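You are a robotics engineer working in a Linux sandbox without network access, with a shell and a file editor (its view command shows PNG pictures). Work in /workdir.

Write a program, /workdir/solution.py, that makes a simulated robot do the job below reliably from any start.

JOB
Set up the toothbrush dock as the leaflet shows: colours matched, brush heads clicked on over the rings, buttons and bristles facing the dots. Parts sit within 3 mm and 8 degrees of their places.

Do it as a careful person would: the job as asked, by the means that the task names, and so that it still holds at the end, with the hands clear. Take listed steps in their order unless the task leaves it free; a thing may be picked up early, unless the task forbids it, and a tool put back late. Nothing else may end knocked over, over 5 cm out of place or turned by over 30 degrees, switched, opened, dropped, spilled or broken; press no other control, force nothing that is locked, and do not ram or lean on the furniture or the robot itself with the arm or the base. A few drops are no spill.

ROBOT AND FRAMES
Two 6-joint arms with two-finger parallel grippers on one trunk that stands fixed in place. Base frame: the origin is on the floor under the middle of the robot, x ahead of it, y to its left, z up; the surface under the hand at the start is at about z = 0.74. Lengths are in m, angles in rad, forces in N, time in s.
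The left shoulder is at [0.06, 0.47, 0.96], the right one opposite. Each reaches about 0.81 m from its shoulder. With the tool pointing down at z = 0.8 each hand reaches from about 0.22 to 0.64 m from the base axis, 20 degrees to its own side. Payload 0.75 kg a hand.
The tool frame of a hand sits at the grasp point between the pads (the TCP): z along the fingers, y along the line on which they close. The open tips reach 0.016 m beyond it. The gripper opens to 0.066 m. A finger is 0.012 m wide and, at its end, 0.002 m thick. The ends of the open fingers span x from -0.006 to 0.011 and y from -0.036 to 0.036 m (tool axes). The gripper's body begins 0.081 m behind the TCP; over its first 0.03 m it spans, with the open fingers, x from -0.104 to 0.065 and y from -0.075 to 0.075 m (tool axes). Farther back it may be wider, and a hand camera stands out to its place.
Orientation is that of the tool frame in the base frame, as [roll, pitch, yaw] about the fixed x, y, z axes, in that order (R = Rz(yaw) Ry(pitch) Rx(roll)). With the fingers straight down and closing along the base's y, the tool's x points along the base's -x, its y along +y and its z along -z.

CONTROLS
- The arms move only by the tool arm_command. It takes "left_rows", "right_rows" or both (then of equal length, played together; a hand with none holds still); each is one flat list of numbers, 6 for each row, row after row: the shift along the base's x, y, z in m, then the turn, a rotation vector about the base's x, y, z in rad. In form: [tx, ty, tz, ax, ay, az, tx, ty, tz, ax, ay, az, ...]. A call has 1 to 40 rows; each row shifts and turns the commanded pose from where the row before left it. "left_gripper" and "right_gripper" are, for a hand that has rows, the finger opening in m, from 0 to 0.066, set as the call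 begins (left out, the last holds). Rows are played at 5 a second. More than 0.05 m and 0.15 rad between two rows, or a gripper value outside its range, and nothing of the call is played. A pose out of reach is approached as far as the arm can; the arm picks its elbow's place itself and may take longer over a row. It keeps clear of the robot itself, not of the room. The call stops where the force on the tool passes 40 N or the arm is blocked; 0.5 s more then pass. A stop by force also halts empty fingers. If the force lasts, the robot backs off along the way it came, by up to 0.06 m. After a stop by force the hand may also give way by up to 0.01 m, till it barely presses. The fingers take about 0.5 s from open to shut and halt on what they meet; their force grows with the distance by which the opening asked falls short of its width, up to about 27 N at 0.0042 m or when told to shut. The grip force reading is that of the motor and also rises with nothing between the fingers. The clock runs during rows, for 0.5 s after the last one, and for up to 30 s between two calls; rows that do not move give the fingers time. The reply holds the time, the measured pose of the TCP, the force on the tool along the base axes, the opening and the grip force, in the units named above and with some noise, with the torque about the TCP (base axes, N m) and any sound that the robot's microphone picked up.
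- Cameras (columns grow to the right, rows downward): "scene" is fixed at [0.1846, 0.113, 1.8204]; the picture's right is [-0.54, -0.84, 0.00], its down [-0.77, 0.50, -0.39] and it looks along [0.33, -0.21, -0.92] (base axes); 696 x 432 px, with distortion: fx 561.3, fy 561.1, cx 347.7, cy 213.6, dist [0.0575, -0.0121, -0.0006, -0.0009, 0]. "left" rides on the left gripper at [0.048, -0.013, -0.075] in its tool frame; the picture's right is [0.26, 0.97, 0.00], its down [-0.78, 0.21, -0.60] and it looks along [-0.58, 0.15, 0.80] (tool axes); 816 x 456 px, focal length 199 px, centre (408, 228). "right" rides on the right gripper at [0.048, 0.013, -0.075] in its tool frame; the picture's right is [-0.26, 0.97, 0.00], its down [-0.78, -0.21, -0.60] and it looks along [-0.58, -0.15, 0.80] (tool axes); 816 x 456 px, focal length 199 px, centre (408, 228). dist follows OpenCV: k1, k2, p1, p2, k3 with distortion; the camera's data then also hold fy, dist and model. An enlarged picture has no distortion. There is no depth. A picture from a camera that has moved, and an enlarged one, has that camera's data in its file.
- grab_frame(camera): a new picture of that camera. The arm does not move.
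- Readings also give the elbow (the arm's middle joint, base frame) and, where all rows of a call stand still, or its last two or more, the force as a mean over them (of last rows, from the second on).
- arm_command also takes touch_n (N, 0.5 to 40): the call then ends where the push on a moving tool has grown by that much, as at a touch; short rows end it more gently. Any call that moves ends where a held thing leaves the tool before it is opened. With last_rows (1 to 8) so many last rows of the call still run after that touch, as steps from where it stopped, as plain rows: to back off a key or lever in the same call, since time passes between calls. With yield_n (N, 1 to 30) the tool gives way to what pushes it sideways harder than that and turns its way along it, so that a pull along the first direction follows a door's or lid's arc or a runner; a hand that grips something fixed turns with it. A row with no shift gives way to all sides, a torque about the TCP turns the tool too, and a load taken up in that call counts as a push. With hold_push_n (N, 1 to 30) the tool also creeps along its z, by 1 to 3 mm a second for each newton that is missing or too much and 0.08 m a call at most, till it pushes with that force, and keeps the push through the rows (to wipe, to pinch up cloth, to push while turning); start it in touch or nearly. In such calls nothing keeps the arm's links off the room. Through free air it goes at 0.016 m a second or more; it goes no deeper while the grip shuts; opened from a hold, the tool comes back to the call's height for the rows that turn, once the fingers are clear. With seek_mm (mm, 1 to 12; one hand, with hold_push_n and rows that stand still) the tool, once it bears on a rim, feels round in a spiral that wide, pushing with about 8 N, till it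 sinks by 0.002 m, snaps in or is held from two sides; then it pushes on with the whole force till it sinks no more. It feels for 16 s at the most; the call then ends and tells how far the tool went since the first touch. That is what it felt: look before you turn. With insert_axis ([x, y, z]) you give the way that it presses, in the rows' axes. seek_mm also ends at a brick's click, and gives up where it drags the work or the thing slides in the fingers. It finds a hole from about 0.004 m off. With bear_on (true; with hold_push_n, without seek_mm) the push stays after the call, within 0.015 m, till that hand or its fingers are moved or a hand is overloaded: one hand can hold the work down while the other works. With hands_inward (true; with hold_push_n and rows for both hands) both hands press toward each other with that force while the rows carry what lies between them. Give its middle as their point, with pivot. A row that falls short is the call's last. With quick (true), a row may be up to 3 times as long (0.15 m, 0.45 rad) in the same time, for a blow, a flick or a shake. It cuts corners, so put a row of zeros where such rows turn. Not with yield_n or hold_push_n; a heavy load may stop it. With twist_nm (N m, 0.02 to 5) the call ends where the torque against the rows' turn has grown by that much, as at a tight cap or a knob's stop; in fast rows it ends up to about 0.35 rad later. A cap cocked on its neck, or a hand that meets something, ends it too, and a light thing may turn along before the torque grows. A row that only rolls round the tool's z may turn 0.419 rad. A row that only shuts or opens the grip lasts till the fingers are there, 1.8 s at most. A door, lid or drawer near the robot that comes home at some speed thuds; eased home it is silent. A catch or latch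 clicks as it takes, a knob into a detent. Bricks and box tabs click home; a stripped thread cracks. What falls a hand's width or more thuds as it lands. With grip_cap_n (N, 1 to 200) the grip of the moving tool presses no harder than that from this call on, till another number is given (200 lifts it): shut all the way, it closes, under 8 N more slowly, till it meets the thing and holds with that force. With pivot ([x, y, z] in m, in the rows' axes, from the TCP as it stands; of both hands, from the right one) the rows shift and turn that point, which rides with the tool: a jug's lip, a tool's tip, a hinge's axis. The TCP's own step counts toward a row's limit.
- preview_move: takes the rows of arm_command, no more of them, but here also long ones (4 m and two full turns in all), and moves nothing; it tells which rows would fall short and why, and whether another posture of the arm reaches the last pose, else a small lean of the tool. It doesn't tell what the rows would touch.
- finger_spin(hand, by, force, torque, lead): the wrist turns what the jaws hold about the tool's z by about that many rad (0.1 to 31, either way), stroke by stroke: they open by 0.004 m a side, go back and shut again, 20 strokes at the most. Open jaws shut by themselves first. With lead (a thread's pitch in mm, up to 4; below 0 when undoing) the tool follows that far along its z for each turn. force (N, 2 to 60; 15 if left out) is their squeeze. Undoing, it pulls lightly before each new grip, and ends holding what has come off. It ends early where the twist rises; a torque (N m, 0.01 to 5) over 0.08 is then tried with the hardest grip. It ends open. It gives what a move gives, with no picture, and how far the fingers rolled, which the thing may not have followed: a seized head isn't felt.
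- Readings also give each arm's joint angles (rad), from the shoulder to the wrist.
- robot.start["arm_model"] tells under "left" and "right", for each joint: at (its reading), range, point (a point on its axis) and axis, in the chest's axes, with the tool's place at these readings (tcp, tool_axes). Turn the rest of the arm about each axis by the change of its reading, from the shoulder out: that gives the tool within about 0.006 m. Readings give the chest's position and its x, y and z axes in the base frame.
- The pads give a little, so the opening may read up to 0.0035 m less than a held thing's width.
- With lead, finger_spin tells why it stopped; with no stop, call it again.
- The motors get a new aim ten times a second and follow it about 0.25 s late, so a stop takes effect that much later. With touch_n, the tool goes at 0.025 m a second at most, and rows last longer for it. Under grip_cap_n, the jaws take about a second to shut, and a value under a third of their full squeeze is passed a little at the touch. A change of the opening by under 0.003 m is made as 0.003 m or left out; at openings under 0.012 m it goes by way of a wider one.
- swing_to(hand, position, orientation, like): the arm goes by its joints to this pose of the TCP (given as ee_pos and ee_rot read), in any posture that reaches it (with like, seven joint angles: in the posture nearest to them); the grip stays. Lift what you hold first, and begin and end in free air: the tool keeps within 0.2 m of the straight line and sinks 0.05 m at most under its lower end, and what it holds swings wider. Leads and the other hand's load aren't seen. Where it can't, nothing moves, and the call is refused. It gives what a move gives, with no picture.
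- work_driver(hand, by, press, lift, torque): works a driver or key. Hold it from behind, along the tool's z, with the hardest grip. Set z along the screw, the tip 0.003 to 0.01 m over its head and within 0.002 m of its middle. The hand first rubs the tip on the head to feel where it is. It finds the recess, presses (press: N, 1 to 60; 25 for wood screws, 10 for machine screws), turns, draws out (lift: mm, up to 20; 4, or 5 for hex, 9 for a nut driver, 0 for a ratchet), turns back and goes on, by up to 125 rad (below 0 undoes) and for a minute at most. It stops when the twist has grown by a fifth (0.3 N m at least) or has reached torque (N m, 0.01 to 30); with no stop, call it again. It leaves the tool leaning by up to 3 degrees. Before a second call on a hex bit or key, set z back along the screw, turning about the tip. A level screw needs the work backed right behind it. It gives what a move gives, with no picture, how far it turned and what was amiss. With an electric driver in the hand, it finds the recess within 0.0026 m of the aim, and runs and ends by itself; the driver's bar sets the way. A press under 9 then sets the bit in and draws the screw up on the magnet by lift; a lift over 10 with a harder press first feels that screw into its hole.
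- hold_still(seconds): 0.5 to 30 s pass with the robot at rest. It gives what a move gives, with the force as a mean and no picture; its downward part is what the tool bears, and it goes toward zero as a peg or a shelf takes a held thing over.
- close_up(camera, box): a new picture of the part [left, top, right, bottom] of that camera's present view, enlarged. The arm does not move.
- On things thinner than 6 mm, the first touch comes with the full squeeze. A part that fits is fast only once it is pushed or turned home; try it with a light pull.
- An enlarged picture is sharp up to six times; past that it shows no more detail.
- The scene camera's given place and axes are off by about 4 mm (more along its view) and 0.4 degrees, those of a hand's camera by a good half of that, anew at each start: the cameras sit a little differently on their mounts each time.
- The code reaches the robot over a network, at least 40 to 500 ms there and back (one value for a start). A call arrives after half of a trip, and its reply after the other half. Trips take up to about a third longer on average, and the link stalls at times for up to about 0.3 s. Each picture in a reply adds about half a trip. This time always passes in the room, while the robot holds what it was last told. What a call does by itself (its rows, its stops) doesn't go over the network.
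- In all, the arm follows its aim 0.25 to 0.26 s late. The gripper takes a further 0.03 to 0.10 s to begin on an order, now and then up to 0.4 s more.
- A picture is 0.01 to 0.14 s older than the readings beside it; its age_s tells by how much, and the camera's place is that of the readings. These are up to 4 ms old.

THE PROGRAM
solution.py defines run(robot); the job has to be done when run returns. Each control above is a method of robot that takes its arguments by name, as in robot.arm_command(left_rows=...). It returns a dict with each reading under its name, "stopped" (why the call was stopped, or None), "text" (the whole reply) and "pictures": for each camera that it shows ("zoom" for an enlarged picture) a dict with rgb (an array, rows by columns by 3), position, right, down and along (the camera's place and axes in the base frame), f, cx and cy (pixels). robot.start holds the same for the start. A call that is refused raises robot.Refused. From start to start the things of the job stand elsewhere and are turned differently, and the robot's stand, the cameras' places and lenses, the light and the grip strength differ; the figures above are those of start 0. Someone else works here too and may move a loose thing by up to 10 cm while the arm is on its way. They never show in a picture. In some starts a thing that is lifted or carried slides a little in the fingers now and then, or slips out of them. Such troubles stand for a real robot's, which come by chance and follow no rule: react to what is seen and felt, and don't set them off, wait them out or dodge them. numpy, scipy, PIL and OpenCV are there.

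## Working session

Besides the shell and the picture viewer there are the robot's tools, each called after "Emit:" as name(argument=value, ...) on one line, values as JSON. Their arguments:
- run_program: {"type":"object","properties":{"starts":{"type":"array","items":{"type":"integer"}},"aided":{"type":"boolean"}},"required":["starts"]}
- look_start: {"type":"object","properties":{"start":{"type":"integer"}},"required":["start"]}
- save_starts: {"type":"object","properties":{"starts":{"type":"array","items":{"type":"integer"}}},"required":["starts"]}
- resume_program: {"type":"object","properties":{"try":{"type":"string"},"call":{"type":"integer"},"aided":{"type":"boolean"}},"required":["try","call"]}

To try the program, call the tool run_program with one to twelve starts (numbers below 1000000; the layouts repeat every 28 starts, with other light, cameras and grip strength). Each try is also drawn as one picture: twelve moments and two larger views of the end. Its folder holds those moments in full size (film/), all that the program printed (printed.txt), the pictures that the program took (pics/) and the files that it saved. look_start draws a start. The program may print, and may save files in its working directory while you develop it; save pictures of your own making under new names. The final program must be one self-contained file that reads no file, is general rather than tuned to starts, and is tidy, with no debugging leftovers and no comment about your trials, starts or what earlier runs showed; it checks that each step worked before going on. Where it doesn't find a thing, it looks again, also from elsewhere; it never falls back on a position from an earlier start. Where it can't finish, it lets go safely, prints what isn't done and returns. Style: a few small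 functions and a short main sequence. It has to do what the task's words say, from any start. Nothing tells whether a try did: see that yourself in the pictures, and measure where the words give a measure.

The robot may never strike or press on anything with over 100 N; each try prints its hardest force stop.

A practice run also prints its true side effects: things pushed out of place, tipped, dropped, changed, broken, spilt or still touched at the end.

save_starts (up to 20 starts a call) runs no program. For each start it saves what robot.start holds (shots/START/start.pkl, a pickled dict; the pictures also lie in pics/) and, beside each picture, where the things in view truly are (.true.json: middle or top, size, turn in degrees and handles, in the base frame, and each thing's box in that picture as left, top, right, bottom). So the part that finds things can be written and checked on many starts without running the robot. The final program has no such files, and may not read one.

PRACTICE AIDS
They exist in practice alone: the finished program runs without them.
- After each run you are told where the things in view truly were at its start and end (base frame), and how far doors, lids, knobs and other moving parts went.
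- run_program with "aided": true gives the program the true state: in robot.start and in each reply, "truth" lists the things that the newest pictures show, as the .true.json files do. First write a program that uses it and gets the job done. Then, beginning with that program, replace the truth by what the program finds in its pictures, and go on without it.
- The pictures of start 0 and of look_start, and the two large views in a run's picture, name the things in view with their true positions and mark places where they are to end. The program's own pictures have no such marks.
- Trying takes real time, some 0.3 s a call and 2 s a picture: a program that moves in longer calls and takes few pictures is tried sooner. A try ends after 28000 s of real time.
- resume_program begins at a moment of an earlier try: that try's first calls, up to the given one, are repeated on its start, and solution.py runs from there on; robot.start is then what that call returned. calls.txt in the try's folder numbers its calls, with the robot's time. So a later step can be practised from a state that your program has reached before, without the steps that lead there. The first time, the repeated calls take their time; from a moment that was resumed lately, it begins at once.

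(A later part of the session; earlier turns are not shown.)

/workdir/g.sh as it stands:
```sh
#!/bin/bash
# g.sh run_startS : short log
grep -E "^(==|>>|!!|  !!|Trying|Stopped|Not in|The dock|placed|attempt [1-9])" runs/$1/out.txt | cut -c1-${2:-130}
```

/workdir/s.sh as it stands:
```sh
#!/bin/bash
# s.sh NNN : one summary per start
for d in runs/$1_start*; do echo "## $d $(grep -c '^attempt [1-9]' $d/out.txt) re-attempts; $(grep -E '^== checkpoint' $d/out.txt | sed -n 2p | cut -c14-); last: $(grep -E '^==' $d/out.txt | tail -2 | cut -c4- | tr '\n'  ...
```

```bash
cd /workdir && paste -d'\n' plan_old.txt plan_new.txt
```

```text
0 l10r0 l10r0 l10r0 l10r0 | r2 r2 r5 r2 | r6 r5 r4 r2 | r10l1 l16r1 | 88s
0 l10r0 l10r0 l10r0 l10r0 | r2 r2 r5 r2 | r6 r5 r4 r2 | r10l1 l16r1 | 88s
1 l10r0 l10r0 l10r0 l8 | r2 r2 r3 r2 | r2 r2 r2 r2 | r3 l1 | 71s
1 l10r0 l10r0 l10r0 l8 | r2 r2 r3 r2 | r2 r2 r2 r2 | r3 l1 | 71s
2 l10r0 l4 l0 l0 | r2 r2 r3 r2 | r2 r2 r2 r2 | r5 l1 | 36s
2 l10r0 l4 l0 l0 | r2 r2 r3 r2 | r2 r2 r2 r2 | r5 l1 | 36s
3 l10r0 l10r0 l2 l1 | r3 r7 r2 r2 | r2 r2 r2 r2 | r1 r1 | 59s
3 l10r0 l10r0 l2 l1 | r3 r7 r2 r2 | r2 r2 r2 r2 | r1 r1 | 60s
4 l1 l7 l5 l5 | r3 r2 r2 r2 | r4 r2 r2 r2 | l5 r0 | 24s
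4 l1 l7 l5 l5 | r3 r2 r2 r2 | r4 r2 r2 r2 | l5 r0 | 25s
5 l5 l9 l5 l0 | r2 r2 r2 r2 | r2 r2 r2 r2 | r7 r0 | 27s
5 l5 l12 l5 l0 | r2 r2 r2 r2 | r2 r2 r2 r2 | r7 r0 | 27s
6 l2 l11 l12 l9r0 | r3 r2 r2 r2 | r4 r3 r2 r2 | l1 r1 | 36s
6 l2 l11r0 l12 l9r0 | r3 r2 r2 r2 | r4 r3 r2 r2 | l1 r1 | 54s
7 l7 l10 l9r0 l6 | r3 r2 r2 r2 | r5 r3 r2 r2 | r10l1 l3 | 44s
7 l7 l11 l9r0 l6 | r3 r2 r2 r2 | r5 r3 r2 r2 | r10l1 l3 | 46s
8 l3 l1 l0 l0 | r4 r3 r3 r2 | r6 r4 r4 r3 | r49l40 l1 | 30s
8 l3 l1 l0 l0 | r4 r3 r3 r2 | r6 r4 r4 r3 | r49l40 l1 | 30s
9 l10r0 l9 l10r0 l6 | r2 r4 r3 r2 | r2 r2 r2 r2 | r8 l1 | 61s
9 l10r0 l9 l10r0 l6 | r2 r4 r3 r2 | r2 r2 r2 r2 | r8 l1 | 62s
10 l2 l11 l10 l9r0 | r4 r3 r2 r2 | r6 r4 r3 r2 | l1 r0 | 35s
10 l2 l11r1 l10 l9r0 | r4 r3 r2 r2 | r6 r4 r3 r2 | l1 r0 | 49s
11 l1 l6 l10r0 l6 | r6 r5 r2 r2 | r2 r2 r2 r2 | r10l0 l5 | 44s
11 l1 l6 l10r0 l6 | r6 r5 r2 r2 | r2 r2 r2 r2 | r10l0 l5 | 48s
12 l10r0 l9r0 l9r0 l10r0 | r3 r2 r2 r2 | r7 r4 r3 r2 | r17l8 r2 | 86s
12 l10r0 l9r0 l9r0 l10r0 | r3 r2 r2 r2 | r7 r4 r3 r2 | r17l8 r2 | 90s
13 l0 l1 l5 l8 | r2 r2 r7 r2 | r3 r3 r3 r2 | l1 r1 | 26s
13 l0 l4 l9 l11 | r2 r2 r7 r2 | r3 r3 r3 r2 | l1 r1 | 29s
14 l10r0 l8 l10r0 l10r0 | r2 r2 r2 r2 | r3 r2 r2 r2 | r10 l1 | 85s
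14 l10r0 l8 l10r0 l10r0 | r2 r2 r2 r2 | r3 r2 r2 r2 | r10 l1 | 85s
15 l10r0 l10r0 l9r0 l10r0 | r3 r4 r2 r2 | r5 r3 r2 r2 | r19l9 r4 | 97s
15 l10r0 l10r0 l9r0 l10r0 | r3 r4 r2 r2 | r5 r3 r2 r2 | r19l9 r4 | 99s
16 l2 l15l3 l14r5 l14r5 | r2 r4 r2 r4 | r3 r3 r3 r4 | l1 r0 | 70s
16 l2 l16r5 l14r5 l14r5 | r2 r4 r2 r4 | r3 r3 r3 r4 | l1 r0 | 77s
17 l10r0 l10r0 r4 l5 | r2 r2 r2 r2 | r2 r2 r2 r2 | l86r77 r0 | 60s
17 l10r0 l10r0 r4 l5 | r2 r2 r2 r2 | r2 r2 r2 r2 | l86r77 r0 | 55s
18 l11 l4 l0 l1 | r7 r4 r3 r6 | r7 r5 r4 r2 | r1002 l1 | 23s
18 l11 l4 l0 l1 | r7 r4 r3 r6 | r7 r5 r4 r2 | r1002 l1 | 22s
19 l2 l14l3 l14r5 l12r3 | r3 r2 r2 r2 | r4 r3 r3 r3 | l1 r0 | 64s
19 l2 l16r5 l14r5 l12r3 | r3 r2 r2 r2 | r4 r3 r3 r3 | l1 r0 | 72s
20 l9r0 l14r5 l9r0 l14r5 | r2 r3 r4 r2 | r3 r3 r3 r7 | r1 r1 | 92s
```

```bash
cd /workdir && sleep 420; tail -7 plan_old.txt; tail -7 plan_new.txt
```

```text
21 l1 l1 l1 l1 | l2 l6 r4 r3 | r11l2 r11l2 r12l3 r13r3 | r9l0 l10 | 66s
22 l6 l3 l0 l0 | r2 r3 r2 r2 | r2 r2 r2 r2 | r3 l1 | 28s
23 l0 l4 l10r0 l10r0 | r3 r2 r6 r3 | r2 r2 r2 r2 | l1 r28 | 69s
24 l10r0 l10r0 l10r0 l10r0 | r2 r2 r2 r2 | r2 r2 r2 r2 | r10l0 l10r1 | 107s
25 l2 l1 l0 l0 | r3 r3 r2 r2 | r3 r2 r2 r2 | r8 l1 | 25s
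26 l3 l1 l0 l0 | r8 r3 r3 r2 | r5 r4 r4 r3 | r1000 l1 | 25s
27 l0 l7 l5 l5 | r3 r2 r2 r3 | r4 r3 r2 r2 | l1 r0 | 27s
21 l1 l2 l3 l4 | l2 l6 r4 r3 | r11l2 r11l2 r12l3 r13r3 | r9l0 l10 | 67s
22 l6 l3 l0 l0 | r2 r3 r2 r2 | r2 r2 r2 r2 | r3 l1 | 29s
23 l0 l7 l10r0 l10r0 | r3 r2 r6 r3 | r2 r2 r2 r2 | l1 r28 | 71s
24 l10r0 l10r0 l10r0 l10r0 | r2 r2 r2 r2 | r2 r2 r2 r2 | r10l0 l10r1 | 102s
25 l2 l1 l0 l0 | r3 r3 r2 r2 | r3 r2 r2 r2 | r8 l1 | 29s
26 l3 l1 l1 l0 | r8 r3 r3 r2 | r5 r4 r4 r3 | r1000 l1 | 26s
27 l0 l7 l5 l5 | r3 r2 r2 r3 | r4 r3 r2 r2 | l1 r0 | 27s
```

Emit:
run_program(starts=[64,72,69,75,79,62], aided=true)

```text
start 64: the program ran to its end; ended at 1174 s after 717 calls; force stops 0; side effects: none; picture: runs/041_start64/film.png
truly, at the start (base frame, m): toothbrush dock middle [0.495, 0.061, 0.761], turned 3.0 degrees; teal toothbrush handle middle [0.458, 0.301, 0.82], turned -86.0 degrees; teal marker ring middle [0.384, -0.39, 0.749], turned -178.0 degrees; pink toothbrush handle middle [0.536, 0.196, 0.82], turned -86.0 degrees; pink marker ring middle [0.312, -0.385, 0.744], turned 7.0 degrees; blue toothbrush handle middle [0.466, 0.191, 0.82], turned -86.0 degrees; blue marker ring middle [0.529, -0.236, 0.744], turned 110.0 degrees; yellow toothbrush handle middle [0.528, 0.306, 0.82], turned -86.0 degrees; yellow marker ring middle [0.429, -0.431, 0.749], turned 37.0 degrees; rinse beaker middle [0.569, -0.407, 0.786], turned -47.0 degrees; sand timer middle [0.429, 0.258, 0.785], turned 30.0 degrees; brush head middle [0.472, -0.305, 0.785], turned -91.0 degrees; brush head middle [0.471, -0.349, 0.785], turned -91.0 degrees; brush head middle [0.471, -0.393, 0.785], turned -91.0 degrees; brush head middle [0.47, -0.437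, 0.785], turned -91.0 degrees; brush head tray middle [0.468, -0.371, 0.749], turned -91.0 degrees
truly, at the end (base frame, m): toothbrush dock middle [0.411, 0.043, 0.761], turned 3.0 degrees; teal toothbrush handle middle [0.325, 0.045, 0.837], turned 3.0 degrees; pink toothbrush handle middle [0.369, 0.047, 0.837], turned 3.0 degrees; blue toothbrush handle middle [0.413, 0.049, 0.837], turned 2.0 degrees; blue marker ring middle [0.412, 0.049, 0.891], turned -174.0 degrees; yellow toothbrush handle middle [0.457, 0.052, 0.837], turned 3.0 degrees; rinse beaker middle [0.52, 0.049, 0.803], turned 91.0 degrees; sand timer middle [0.285, 0.042, 0.802], turned -148.0 degrees; brush head middle [0.457, 0.049, 0.935], turned -1.0 degrees; brush head tray middle [0.472, -0.369, 0.749], turned -91.0 degrees; handle tray middle [0.457, 0.246, 0.748], turned -86.0 degrees; wash tub middle [0.64, 0.57, 0.785], turned -90.0 degrees

start 72: the program ran to its end; ended at 1208 s after 784 calls; force stops 0; side effects: none; picture: runs/041_start72/film.png
truly, at the start (base frame, m): toothbrush dock middle [0.547, -0.097, 0.761], turned -56.0 degrees; teal toothbrush handle middle [0.52, 0.27, 0.82], turned -90.0 degrees; teal marker ring middle [0.341, -0.404, 0.744], turned -37.0 degrees; pink toothbrush handle middle [0.59, 0.16, 0.82], turned -90.0 degrees; blue toothbrush handle middle [0.52, 0.16, 0.82], turned -90.0 degrees; blue marker ring middle [0.384, -0.173, 0.744], turned 16.0 degrees; yellow toothbrush handle middle [0.59, 0.27, 0.82], turned -90.0 degrees; yellow marker ring middle [0.679, -0.506, 0.744], turned -123.0 degrees; rinse beaker middle [0.602, -0.346, 0.786], turned 9.0 degrees; sand timer middle [0.361, 0.179, 0.78], turned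 -28.0 degrees; brush head middle [0.513, -0.348, 0.785], turned -89.0 degrees; brush head middle [0.514, -0.392, 0.785], turned -89.0 degrees; brush head middle [0.515, -0.436, 0.785], turned -89.0 degrees; brush head middle [0.516, -0.48, 0.785], turned -89.0 degrees; brush head tray middle [0.512, -0.414, 0.749], turned -89.0 degrees
truly, at the end (base frame, m): toothbrush dock middle [0.547, -0.097, 0.761], turned -56.0 degrees; teal toothbrush handle middle [0.503, -0.023, 0.837], turned -56.0 degrees; teal marker ring middle [0.503, -0.022, 0.891], turned -107.0 degrees; pink toothbrush handle middle [0.528, -0.059, 0.837], turned -55.0 degrees; pink marker ring middle [0.528, -0.059, 0.891], turned 30.0 degrees; blue toothbrush handle middle [0.553, -0.095, 0.837], turned -56.0 degrees; blue marker ring middle [0.553, -0.095, 0.891], turned 108.0 degrees; yellow toothbrush handle middle [0.578, -0.132, 0.837], turned -55.0 degrees; yellow marker ring middle [0.578, -0.132, 0.891], turned -90.0 degrees; rinse beaker middle [0.61, -0.188, 0.803], turned 44.0 degrees; sand timer middle [0.481, 0.01, 0.802], turned -162.0 degrees; brush head middle [0.576, -0.133, 0.935], turned -54.0 degrees; brush head middle [0.551, -0.096, 0.935], turned -59.0 degrees; brush head middle [0.527, -0.06, 0.935], turned -53.0 degrees; brush head middle [0.502, -0.024, 0.935], turned -54.0 degrees; brush head tray middle [0.515, -0.414, 0.749], turned -88.0 degrees

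start 69: the program ran to its end; ended at 865 s after 542 calls; force stops 0; side effects: none; picture: runs/041_start69/film.png
truly, at the start (base frame, m): toothbrush dock middle [0.446, -0.031, 0.761], turned -58.0 degrees; teal toothbrush handle middle [0.464, 0.322, 0.82], turned -82.0 degrees; teal marker ring middle [0.465, -0.502, 0.744], turned 113.0 degrees; pink toothbrush handle middle [0.549, 0.223, 0.82], turned -82.0 degrees; pink marker ring middle [0.344, -0.337, 0.744], turned -176.0 degrees; blue toothbrush handle middle [0.479, 0.213, 0.82], turned -82.0 degrees; blue marker ring middle [0.398, -0.326, 0.749], turned 81.0 degrees; yellow toothbrush handle middle [0.533, 0.332, 0.82], turned -82.0 degrees; yellow marker ring middle [0.477, -0.337, 0.749], turned 6.0 degrees; rinse beaker middle [0.663, -0.225, 0.781], turned -168.0 degrees; sand timer middle [0.458, 0.283, 0.785], turned -162.0 degrees; brush head middle [0.518, -0.299, 0.785], turned -90.0 degrees; brush head middle [0.518, -0.343, 0.785], turned -90.0 degrees; brush head middle [0.518, -0.387, 0.785], turned -90.0 degrees; brush head middle [0.518, -0.431, 0.785], turned -90.0 degrees; brush head tray middle [0.515, -0.365, 0.749], turned -90.0 degrees
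truly, at the end (base frame, m): toothbrush dock middle [0.446, -0.031, 0.761], turned -58.0 degrees; teal toothbrush handle middle [0.405, 0.045, 0.837], turned -58.0 degrees; teal marker ring middle [0.405, 0.045, 0.891], turned 57.0 degrees; pink toothbrush handle middle [0.429, 0.008, 0.837], turned -58.0 degrees; pink marker ring middle [0.428, 0.008, 0.891], turned -39.0 degrees; blue toothbrush handle middle [0.452, -0.029, 0.837], turned -57.0 degrees; blue marker ring middle [0.452, -0.029, 0.891], turned 127.0 degrees; yellow toothbrush handle middle [0.475, -0.067, 0.837], turned -58.0 degrees; yellow marker ring middle [0.423, -0.066, 0.77], turned -40.0 degrees; rinse beaker middle [0.663, -0.225, 0.781], turned -168.0 degrees; sand timer middle [0.458, 0.283, 0.785], turned -162.0 degrees; brush head middle [0.518, -0.299, 0.785], turned -90.0 degrees; brush head middle [0.518, -0.343, 0.785], turned -90.0 degrees; brush head middle [0.518, -0.387, 0.785], turned -90.0 degrees; brush head middle [0.518, -0.431, 0.785], turned -90.0 degrees; brush head tray middle [0.515, -0.365, 0.749], turned -90.0 degrees

start 75: the program ran to its end; ended at 1281 s after 670 calls; force stops 0; side effects: none; picture: runs/041_start75/film.png
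truly, at the start (base frame, m): toothbrush dock middle [0.542, -0.062, 0.761], turned -75.0 degrees; teal toothbrush handle middle [0.52, 0.27, 0.82], turned -90.0 degrees; teal marker ring middle [0.34, -0.402, 0.744], turned 170.0 degrees; pink toothbrush handle middle [0.59, 0.16, 0.82], turned -90.0 degrees; pink marker ring middle [0.529, -0.555, 0.744], turned -53.0 degrees; blue toothbrush handle middle [0.52, 0.16, 0.82], turned -90.0 degrees; blue marker ring middle [0.376, -0.159, 0.744], turned -156.0 degrees; yellow toothbrush handle middle [0.59, 0.27, 0.82], turned -90.0 degrees; yellow marker ring middle [0.399, -0.547, 0.744], turned -41.0 degrees; rinse beaker middle [0.618, -0.364, 0.786], turned 1.0 degrees; sand timer middle [0.4, 0.24, 0.785], turned 25.0 degrees; brush head middle [0.532, -0.345, 0.785], turned -91.0 degrees; brush head middle [0.531, -0.389, 0.785], turned -91.0 degrees; brush head middle [0.53, -0.433, 0.785], turned -91.0 degrees; brush head middle [0.529, -0.477, 0.785], turned -91.0 degrees; brush head tray middle [0.528, -0.411, 0.749], turned -91.0 degrees
truly, at the end (base frame, m): toothbrush dock middle [0.543, -0.062, 0.761], turned -75.0 degrees; teal toothbrush handle middle [0.526, 0.023, 0.837], turned -75.0 degrees; teal marker ring middle [0.34, -0.402, 0.744], turned 170.0 degrees; pink toothbrush handle middle [0.374, 0.03, 0.815], turned -77.0 degrees; pink marker ring middle [0.529, -0.555, 0.744], turned -53.0 degrees; blue toothbrush handle middle [0.52, 0.16, 0.82], turned -90.0 degrees; blue marker ring middle [0.376, -0.159, 0.744], turned -156.0 degrees; yellow toothbrush handle middle [0.59, 0.27, 0.82], turned -90.0 degrees; yellow marker ring middle [0.399, -0.547, 0.744], turned -41.0 degrees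; rinse beaker middle [0.618, -0.364, 0.786], turned 1.0 degrees; sand timer middle [0.4, 0.24, 0.785], turned 25.0 degrees; brush head middle [0.532, -0.345, 0.785], turned -91.0 degrees; brush head middle [0.531, -0.389, 0.785], turned -91.0 degrees; brush head middle [0.53, -0.433, 0.785], turned -91.0 degrees; brush head middle [0.529, -0.477, 0.785], turned -91.0 degrees; brush head tray middle [0.528, -0.411, 0.749], turned -91.0 degrees

start 79: the program ran to its end; ended at 1527 s after 805 calls; force stops 0; side effects: none; picture: runs/041_start79/film.png
truly, at the start (base frame, m): toothbrush dock middle [0.439, -0.116, 0.761], turned -80.0 degrees; teal toothbrush handle middle [0.454, 0.282, 0.82], turned -92.0 degrees; teal marker ring middle [0.363, -0.393, 0.749], turned 130.0 degrees; pink toothbrush handle middle [0.521, 0.17, 0.82], turned -92.0 degrees; pink marker ring middle [0.301, -0.363, 0.744], turned 38.0 degrees; blue toothbrush handle middle [0.451, 0.172, 0.82], turned -92.0 degrees; blue marker ring middle [0.363, -0.323, 0.749], turned 71.0 degrees; yellow toothbrush handle middle [0.524, 0.28, 0.82], turned -92.0 degrees; yellow marker ring middle [0.427, -0.442, 0.749], turned 149.0 degrees; rinse beaker middle [0.738, -0.386, 0.781], turned 176.0 degrees; sand timer middle [0.533, 0.082, 0.78], turned 16.0 degrees; brush head middle [0.468, -0.349, 0.785], turned -90.0 degrees; brush head middle [0.468, -0.393, 0.785], turned -90.0 degrees; brush head middle [0.468, -0.437, 0.785], turned -90.0 degrees; brush head middle [0.468, -0.481, 0.785], turned -90.0 degrees; brush head tray middle [0.465, -0.415, 0.749], turned -90.0 degrees
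truly, at the end (base frame, m): toothbrush dock middle [0.439, -0.116, 0.761], turned -80.0 degrees; teal toothbrush handle middle [0.43, -0.03, 0.837], turned -79.0 degrees; teal marker ring middle [0.43, -0.03, 0.891], turned 27.0 degrees; pink toothbrush handle middle [0.438, -0.074, 0.837], turned -79.0 degrees; pink marker ring middle [0.438, -0.074, 0.891], turned 156.0 degrees; blue toothbrush handle middle [0.446, -0.117, 0.837], turned -79.0 degrees; blue marker ring middle [0.446, -0.117, 0.891], turned 21.0 degrees; yellow toothbrush handle middle [0.454, -0.16, 0.837], turned -79.0 degrees; yellow marker ring middle [0.454, -0.16, 0.891], turned -144.0 degrees; rinse beaker middle [0.459, -0.225, 0.803], turned -24.0 degrees; sand timer middle [0.423, 0.009, 0.802], turned 10.0 degrees; brush head middle [0.452, -0.16, 0.935], turned -78.0 degrees; brush head middle [0.444, -0.117, 0.935], turned -79.0 degrees; brush head middle [0.436, -0.074, 0.935], turned -82.0 degrees; brush head middle [0.428, -0.031, 0.935], turned -82.0 degrees; brush head tray middle [0.464, -0.417, 0.749], turned -90.0 degrees

start 62: the program ran to its end; ended at 1274 s after 829 calls; force stops 0; side effects: none; picture: runs/041_start62/film.png
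truly, at the start (base frame, m): toothbrush dock middle [0.504, -0.084, 0.761], turned -115.0 degrees; teal toothbrush handle middle [0.52, 0.27, 0.82], turned -90.0 degrees; teal marker ring middle [0.367, -0.307, 0.744], turned -11.0 degrees; pink toothbrush handle middle [0.59, 0.16, 0.82], turned -90.0 degrees; pink marker ring middle [0.345, -0.411, 0.744], turned -48.0 degrees; blue toothbrush handle middle [0.52, 0.16, 0.82], turned -90.0 degrees; blue marker ring middle [0.418, -0.273, 0.744], turned -67.0 degrees; yellow toothbrush handle middle [0.59, 0.27, 0.82], turned -90.0 degrees; yellow marker ring middle [0.519, -0.543, 0.744], turned 74.0 degrees; rinse beaker middle [0.678, -0.26, 0.781], turned -168.0 degrees; sand timer middle [0.356, 0.197, 0.78], turned 31.0 degrees; brush head middle [0.518, -0.349, 0.785], turned -90.0 degrees; brush head middle [0.518, -0.393, 0.785], turned -90.0 degrees; brush head middle [0.518, -0.437, 0.785], turned -90.0 degrees; brush head middle [0.518, -0.481, 0.785], turned -90.0 degrees; brush head tray middle [0.515, -0.415, 0.749], turned -90.0 degrees
truly, at the end (base frame, m): toothbrush dock middle [0.504, -0.084, 0.761], turned -115.0 degrees; teal toothbrush handle middle [0.546, -0.009, 0.837], turned -117.0 degrees; teal marker ring middle [0.546, -0.008, 0.891], turned -120.0 degrees; pink toothbrush handle middle [0.527, -0.048, 0.837], turned -115.0 degrees; pink marker ring middle [0.527, -0.048, 0.891], turned -129.0 degrees; blue toothbrush handle middle [0.509, -0.088, 0.837], turned -116.0 degrees; blue marker ring middle [0.509, -0.089, 0.891], turned 72.0 degrees; yellow toothbrush handle middle [0.49, -0.128, 0.837], turned -118.0 degrees; yellow marker ring middle [0.49, -0.128, 0.891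], turned 32.0 degrees; rinse beaker middle [0.458, -0.184, 0.803], turned -43.0 degrees; sand timer middle [0.564, 0.028, 0.802], turned -128.0 degrees; brush head middle [0.488, -0.127, 0.935], turned -116.0 degrees; brush head middle [0.507, -0.087, 0.935], turned -116.0 degrees; brush head middle [0.525, -0.047, 0.935], turned -117.0 degrees; brush head middle [0.544, -0.008, 0.935], turned -116.0 degrees; brush head tray middle [0.518, -0.416, 0.749], turned -89.0 degrees
```

```bash
cd /workdir; ./s.sh 041 12; ./g.sh 041_start69 | tail -22; echo; ./g.sh 041_start75 | tail -n +3 | head -50
```

```text
## runs/041_start62 2 re-attempts;  102 survey 262; last: checkpoint 828 beaker 2043 END  The dock is set up. 
      1 Trying again: the teal ring is not where it was
      1 Trying again: the head has turned in the fingers
      1 Trying again: the head does not sit right
## runs/041_start64 0 re-attempts;  159 survey 500; last: checkpoint 716 timer 1810 END  The dock is set up. 
      1 >> drag 1000.0277777777778 5.491126285553607 left [ 2.  6. 22.] [ -28.7  -16.6    0.    -0.    -0.  -261.8] lean 20
      1 Trying again: the dock is not where it was
## runs/041_start69 3 re-attempts;  89 survey 270; last: checkpoint 416 blue ring 976 END  Stopped: too many tries Not in place: yellow ring, teal brush head, pink brush head, blue brush head, yellow brush 
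      2 Trying again: the yellow ring has slid in the fingers
      1   !! c477 right ['heard: thud'] None
     12 Trying again: the yellow ring is not where it was
## runs/041_start72 1 re-attempts;  99 survey 275; last: checkpoint 783 beaker 1911 END  The dock is set up. 
      1 Trying again: the pink ring does not sit right
## runs/041_start75 12 re-attempts;  140 survey 398; last: checkpoint 179 teal handle 481 END  Stopped: too many tries Not in place: pink handle, blue handle, yellow handle, teal ring, pink ring, blue ring, ye 
      2 Trying again: the pink handle does not go in
      1 Trying again: the pink handle has slid in the fingers
## runs/041_start79 2 re-attempts;  161 survey 515; last: checkpoint 804 beaker 2324 END  The dock is set up. 
Trying again: the yellow ring is not where it was
>> yellow ring left 1003.1 yellow ring [ 0.  5. 18.] lean 40
Trying again: the yellow ring is not where it was
>> yellow ring left 1003.0 yellow ring [ 0.  5. 18.] lean 40
Trying again: the yellow ring is not where it was
>> yellow ring left 1003.0 yellow ring [ 0.  5. 18.] lean 40
Trying again: the yellow ring is not where it was
>> yellow ring left 1003.1 yellow ring [ 0.  5. 18.] lean 40
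Trying again: the yellow ring is not where it was
>> yellow ring left 1003.0 yellow ring [ 0.  5. 18.] lean 40
Trying again: the yellow ring is not where it was
>> yellow ring left 1003.0 yellow ring [ 0.  5. 18.] lean 40
Trying again: the yellow ring is not where it was
>> yellow ring left 1003.0 yellow ring [ 0.  5. 18.] lean 40
Trying again: the yellow ring is not where it was
>> yellow ring left 1003.0 yellow ring [ 0.  5. 18.] lean 40
Trying again: the yellow ring is not where it was
>> yellow ring left 1003.0 yellow ring [ 0.  5. 18.] lean 40
Trying again: the yellow ring is not where it was
Stopped: too many tries
Not in place: yellow ring, teal brush head, pink brush head, blue brush head, yellow brush head, beaker, timer
== END

== checkpoint 140 bring_near 398
>> teal handle left 2.9 teal handle [ 0.   0.  96.9] lean 30
placed teal handle teal handle 0.80 [-0.1  0.   0.  -1.1  0.4 -3.7]
== checkpoint 179 teal handle 481
>> pink handle left 17.9 spot [-0.  -5.3 94.4] lean 20
placed pink handle spot 0.87 [ 0.8 -1.6  1.   5.1  1.9  0.6]
>> pink handle left 6.7 pink handle [-1.2  0.  96.8] lean 40
attempt 1 pink handle [  1.9  -2.1  20.3 -19.    1.5  -5.8]
attempt 2 pink handle [ 0.1 -4.1 19.9  8.6 12.3 -4.7]
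attempt 3 pink handle [  0.8  -1.   20.5  -3.7  11.7 -16.3]
attempt 4 pink handle [  0.9  -0.9  20.6  -4.1   3.1 -16.4]
attempt 5 pink handle [  2.5  -1.3  20.8  -5.1  -5.1 -12.6]
attempt 6 pink handle [  3.4  -1.4  21.1 -12.2   5.    2.4]
Trying again: the pink handle does not go in
attempt 1 pink handle [  2.1  -2.   21.1 -13.1  -3.   -6.3]
attempt 2 pink handle [  3.4  -1.9  21.3 -19.5 -11.4 -13.4]
attempt 3 pink handle [  1.3  -0.5  21.2  -9.6  -6.  -11. ]
attempt 4 pink handle [  1.4  -2.1  21.2 -17.1   0.9   2.1]
attempt 5 pink handle [  3.2  -7.   21.2 -13.9   3.5 -12.8]
attempt 6 pink handle [  4.4   1.1  21.6 -38.9 -20.1   6.3]
Trying again: the pink handle does not go in
Trying again: the pink handle has slid in the fingers
placed pink handle spot 0.78 [  0.7   0.1   0.1 -17.4  15.2  65.4]
>> pink handle right 16.1 spot [-0.   0.  82.9] lean 30
placed pink handle spot 0.86 [ 1.7  1.3  0.7 -0.3 -3.1 -2.4]
>> pink handle right 16.1 spot [-0.   0.  82.9] lean 30
placed pink handle spot 0.82 [  1.5   0.2   0.2 -11.   11.5 -19.5]
>> pink handle right 16.1 spot [-0.   0.  82.9] lean 30
placed pink handle spot 0.83 [ 2.1  3.2 -0.2 -4.2 -0.  14.6]
>> pink handle right 16.1 spot [-0.   0.  82.9] lean 30
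placed pink handle spot 0.83 [  3.3   2.4  -0.   -3.3  -0.6 -21.3]
>> pink handle right 16.1 spot [-0.   0.  82.9] lean 30
placed pink handle spot 0.90 [  6.    4.6   0.6  -1.1  -0.8 -11. ]
>> pink handle right 16.1 spot [-0.   0.  82.9] lean 30
placed pink handle spot 0.86 [ 1.1  2.6  0.2 -3.4  0.1 20.9]
>> pink handle right 16.1 spot [-0.   0.  82.9] lean 30
placed pink handle spot 0.88 [ 1.8  1.3  0.2 -4.3 -3.1 -8.6]
>> pink handle left 16.0 spot [ 0.   0.  82.9] lean 30
placed pink handle spot 0.92 [ 0.7 -0.5 -0.5  3.7 -1.7 -2.1]
>> pink handle left 16.0 spot [ 0.   0.  82.9] lean 30
placed pink handle spot 0.90 [  3.7  -1.8  -0.5   4.6  -0.6 -10.3]
Stopped: too many tries
Not in place: pink handle, blue handle, yellow handle, teal ring, pink ring, blue ring, yellow ring, teal brush head, pink brush h
== END
```

```bash
cd /workdir && sed -n '/>> drag/,/bring_near/p' runs/041_start64/out.txt | grep -v "route" | cut -c1-170 | head -60
```

```text
>> drag 1000.0277777777778 5.491126285553607 left [ 2.  6. 22.] [ -28.7  -16.6    0.    -0.    -0.  -261.8] lean 20
  t057 c162 dock 0.09 [-0.6  7.2 -0.8  1.1  5.8  1.3] z2.5 TRUE [-86.7 -18.2   1.3] dyaw 0.2 tilt 0
  t058 c163 dock 0.12 [  0.3  11.7  -1.5  -4.2 -12.8  -1.7] z1.0 TRUE [-87.3 -22.8   2. ] dyaw 0.3 tilt 0
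Trying again: the dock is not where it was
  t059 c166 dock no 221/883/560 col 0.00 z2.1 at [505.5  46.1 748.7] yaw 6 tilt 5 lead -441 TRUE [-92.8  -2.8  -8.1] dyaw -2.5 tilt 0
  t060 c168 dock no 254/772/560 col -0.00 z2.1 at [501.1  39.8 740.3] yaw 3 tilt 0 lead -264 TRUE [-90.1   3.1   0.2] dyaw 0.4 tilt 0
  t061 c170 dock no 165/893/560 col 0.00 z2.7 at [486.3  36.9 735.5] yaw 3 tilt 2 lead -563 TRUE [-75.2   5.4   5. ] dyaw 0.3 tilt 0
  t062 c173 dock OK 553/605/560 col 0.53 z1.9 at [414.4  36.6 739.9] yaw 3 tilt 0 lead 501 TRUE [-3.5  6.4  0.6] dyaw 0.4 tilt 0
== checkpoint 173 bring_near 550
```

```bash
cd /workdir && sed -n '/checkpoint 416/,$p' runs/041_start69/out.txt | grep -v "route" | cut -c1-170 | head -78
```

```text
== checkpoint 416 blue ring 976
>> yellow ring right 2.4 yellow ring [-2.1  2.1 18.4] lean 30
  t153 c418 yellow ring 0.98 [-0.3 -3.3  1.9  1.3  5.4 -0.2] z6.0 TRUE [ 3.6  1.8 -1.6] dyaw 6.4 tilt 0
  t154 c420 yellow ring 0.99 [-0.1  0.1  0.2  3.4  2.2 -0.4] z6.0 TRUE [ 3.7  1.7 -1.8] dyaw 6.4 tilt 0
  t155 c422 yellow ring 0.90 [ 0.1  0.1 -0.3 -0.9 -0.9 -0.9] z6.0 TRUE [ 3.7  1.6 -1.6] dyaw 6.5 tilt 0
  t156 c424 yellow ring 0.79 [-0.  -0.2  0.  -6.9 -4.8 -0.2] z6.0 TRUE [ 3.7  1.8 -1.6] dyaw 6.5 tilt 0
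pick miss [ 1.7 -0.4 -0.5]
pick miss [-0.2  0.6 -0.2]
width 16.400000000000002 17.5
  t157 c428 yellow ring 0.86 [ 0.   0.2  0.1  0.3 -0.  -0. ] z5.5 TRUE [ 3.6  1.3 -1. ] dyaw 6.4 tilt 0
  > 2.1 yellow ring
  t158 c430 yellow ring 0.88 [ 0.3  0.2 -0.3  4.7  0.5  0. ] z5.5 TRUE [ 4.2  1.  -0.3] dyaw 6.2 tilt 1
  t159 c431 yellow handle 0.83 [ 0.3 -0.2 -0.6 -2.2 -0.3  0.3] z2.6 TRUE [3.9 1.2 0.6] dyaw -0.0 tilt 0
  h 30.0 [-0.4  0.7 30.9 -3.4  2.8 -2.5] [1.4, 0.9, 2.8]
  t160 c434 yellow ring 0.88 [-0.  -0.   0.  -0.6 -0.2  0.1] z5.5 TRUE [ 3.3  1.3 -0.6] dyaw 6.1 tilt 0
  t161 c435 yellow handle 0.84 [ 0.1 -0.1 -0.4 -1.2  2.3  2.1] z2.2 TRUE [3.6 1.2 1. ] dyaw -0.1 tilt 0
  h 26.0 [-0.3  0.2 25.6 -2.7  0.4 -2.2] [1.3, 1.4, 2.2]
  h 22.8 [ 0.1 -0.1 23.2 -2.7  0.4 -2.2] [1.4, 2.2, 2.6]
  h 19.6 [ 0.  -0.7 18.3 -3.4  1.1 -2. ] [1.6, 1.6, 2.9]
  h 16.4 [ 0.  -0.9 16.6 -3.4  1.2 -2. ] [0.8, 0.9, 2.2]
  h 13.2 [ 0.2 -0.8 13.  -2.6  0.5 -1.9] [0.8, 0.1, 2.7]
  h 10.0 [-0.5 -0.4 10.3 -2.6  0.5 -1.8] [0.9, 0.4, 1.5]
  h 6.8 [-0.2  0.1  6.2 -3.8 -0.8 -2.7] [1.0, 1.2, 3.1]
  h 3.6 [-0.3  0.2  3.6 -3.8 -0.8 -2.7] [0.8, 1.6, 1.5]
  h 0.4 [-0.1  0.4  0.1 -3.7 -0.7 -2.6] [0.9, 1.3, 2.3]
  h -2.8 [ 0.7  1.1  0.   1.3 -5.6 -2.5] [0.3, 0.4, 4.5]
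  t162 c446 yellow ring 0.42 [-1.2 -1.1  1.  -8.9 28.6 -0.1] z5.5 TRUE [ 4.6  2.9 -1.3] dyaw 6.2 tilt 0
  t163 c447 yellow ring 0.75 [  -3.8   -3.1    2.6 -759.4  841.4  -52.7] z4.4 TRUE [ 4.6  2.6 -0.6] dyaw 9.5 tilt 0
Trying again: the yellow ring has slid in the fingers
  > 8.9 yellow ring
  t164 c451 yellow ring 0.33 [-0.1  0.4  0.4  2.6 18.2 -0.1] z5.7 TRUE [2.7 3.9 0.2] dyaw 26.2 tilt 64
  t165 c452 yellow ring 0.79 [   0.1    3.4    2.  -169.9   39.7    0.9] z4.3 TRUE [ 2.4  0.2 -1.4] dyaw 26.2 tilt 64
Trying again: the yellow ring has slid in the fingers
  > 13.4 yellow ring
  t166 c456 yellow ring 0.75 [-0.1 -0.  -0.1  2.2  2.9 -0. ] z5.6 TRUE [0.4 2.2 0.1] dyaw 32.4 tilt 74
  t167 c457 yellow handle 0.90 [  1.3  -2.7  -0.8 -19.2   0.8   0. ] z1.7 TRUE [3.3 3.4 1.8] dyaw -0.0 tilt 1
  h 30.0 [ 0.  -0.2 30.9 -1.4 -6.   7.8] [-2.4, -2.9, 2.5]
  t168 c460 yellow ring 0.75 [-0.  -0.   0.  -4.7  2.6 -0. ] z5.6 TRUE [ 0.8  2.3 -0.4] dyaw 32.7 tilt 74
  t169 c461 yellow handle 0.71 [-0.5  0.2  0.1  1.   2.7 -2.5] z1.8 TRUE [3.7 3.3 1.6] dyaw 0.1 tilt 1
  h 26.0 [  0.4  -0.6  25.6 -10.3  -7.1   5.5] [-1.7, -3.7, 2.5]
  h 22.8 [ 1.2 -1.4 22.7 -7.8 -5.8 -3.2] [-1.4, -4.7, 3.3]
  h 19.6 [-0.  -0.7 19.5 -7.6 -7.9 -4.1] [-1.4, -4.2, 3.2]
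  h 16.4 [ 0.3  0.8 17.5 -6.6 -8.3 -3.9] [-2.0, -3.4, 2.5]
  h 13.2 [  0.7   1.1  17.3   1.2 -15.9  -6.5] [-1.6, -3.4, 6.3]
  h 10.0 [ -0.2   1.8  17.3  12.2 -24.    1.5] [-1.5, -3.6, 8.9]
  h 10.0 [  1.4   1.5  17.3  22.6 -37.5   6.6] [-2.2, -4.0, 12.6]
  h 10.0 [  1.2   0.8  16.5  33.6 -48.6   2.6] [-3.1, -3.3, 17.0]
  h 10.0 [  0.6   1.3  16.2  42.9 -58.    2.3] [-2.4, -4.4, 19.3]
  h 10.0 [ -0.6   0.6   6.   40.  -55.6  -1. ] [-4.3, -2.5, 7.8]
  h 3.6 [ -2.5   1.3  -1.2  34.3 -47.5   6. ] [-4.6, -3.6, 14.5]
  h -2.8 [ -2.6   1.2  -3.8  32.4 -46.1   6.7] [-4.5, -4.1, 15.1]
  t170 c474 yellow ring 0.52 [-0.3 -1.3  0.4  0.2 -1.6 -0. ] z5.6 TRUE [-3.3  4.1  7. ] dyaw 96.7 tilt 157
  t171 c475 yellow handle 0.70 [  3.3  -0.2  -0.4 -19.1   7.5  -7.9] z1.8 TRUE [2.8 4.1 2.1] dyaw 0.4 tilt 4
attempt 0 yellow ring [ -8.7  -3.1 -10.   43.1 -46.2   5.3]
  !! c477 right ['heard: thud'] None
  t172 c479 yellow handle 0.88 [ -2.4  -0.8   0.3  26.9 -12.4  -4.5] z1.9 TRUE [2.1 3.9 1.7] dyaw 0.3 tilt 0
  t173 c480 yellow ring 0.00 [ 3.5  0.7 -3.8  0.   0.   0. ] z6.0 TRUE [-24.5  40.5   4.8] dyaw 65.0 tilt 0
Trying again: the yellow ring is not where it was
  t174 c483 yellow ring no 24/86/113 col 0.66 z5.1 at [469.  -74.5 886.8] yaw -58 tilt 1 lead -38 TRUE [-17.   45.5   0.5] dyaw -175.0 tilt 0
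  t175 c485 yellow ring no 31/99/113 col 0.62 z5.1 at [470.4 -73.6 891.3] yaw -58 tilt 1 lead -37 TRUE [-18.5  44.5  -4.1] dyaw -175.1 tilt 0
  t176 c487 yellow ring no 20/101/112 col 0.56 z5.2 at [467.  -67.2 889.2] yaw -58 tilt 1 lead -61 TRUE [-15.   38.1  -1.9] dyaw -175.0 tilt 0
  t177 c491 yellow ring OK 44/46/72 col 0.71 z5.7 at [416.6 -67.9 765.3] yaw 142 tilt 92 lead 42 TRUE [ 4.1 -1.   4.8] dyaw 178.5 tilt 90
>> yellow ring left 1003.3 yellow ring [ 0.  5. 18.] lean 40
Trying again: the yellow ring is not where it was
  t178 c496 yellow ring OK 63/68/105 col 0.87 z6.0 at [422.2 -62.6 765.6] yaw -39 tilt 86 lead 58 TRUE [ 3.2 -0.5  4.2] dyaw -1.3 tilt 90
>> yellow ring left 1003.0 yellow ring [ 0.  5. 18.] lean 40
Trying again: the yellow ring is not where it was
  t179 c501 yellow ring OK 53/63/103 col 0.74 z6.0 at [422.5 -62.4 764.7] yaw -39 tilt 87 lead 43 TRUE [ 2.9 -0.7  5.1] dyaw -0.9 tilt 90
>> yellow ring left 1003.1 yellow ring [ 0.  5. 18.] lean 40
Trying again: the yellow ring is not where it was
  t180 c506 yellow ring OK 60/67/104 col 0.78 z6.0 at [422.1 -62.6 765.5] yaw -39 tilt 86 lead 53 TRUE [ 3.3 -0.6  4.3] dyaw -0.8 tilt 90
>> yellow ring left 1003.0 yellow ring [ 0.  5. 18.] lean 40
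Trying again: the yellow ring is not where it was
  t181 c511 yellow ring OK 54/65/103 col 0.76 z6.0 at [422.5 -62.6 765.3] yaw -40 tilt 87 lead 43 TRUE [ 2.9 -0.5  4.5] dyaw 0.1 tilt 90
>> yellow ring left 1003.0 yellow ring [ 0.  5. 18.] lean 40
Trying again: the yellow ring is not where it was
  t182 c516 yellow ring OK 54/64/103 col 0.73 z6.0 at [422.5 -62.6 765. ] yaw -40 tilt 87 lead 44 TRUE [ 3.  -0.6  4.8] dyaw -0.1 tilt 90
>> yellow ring left 1003.1 yellow ring [ 0.  5. 18.] lean 40
```

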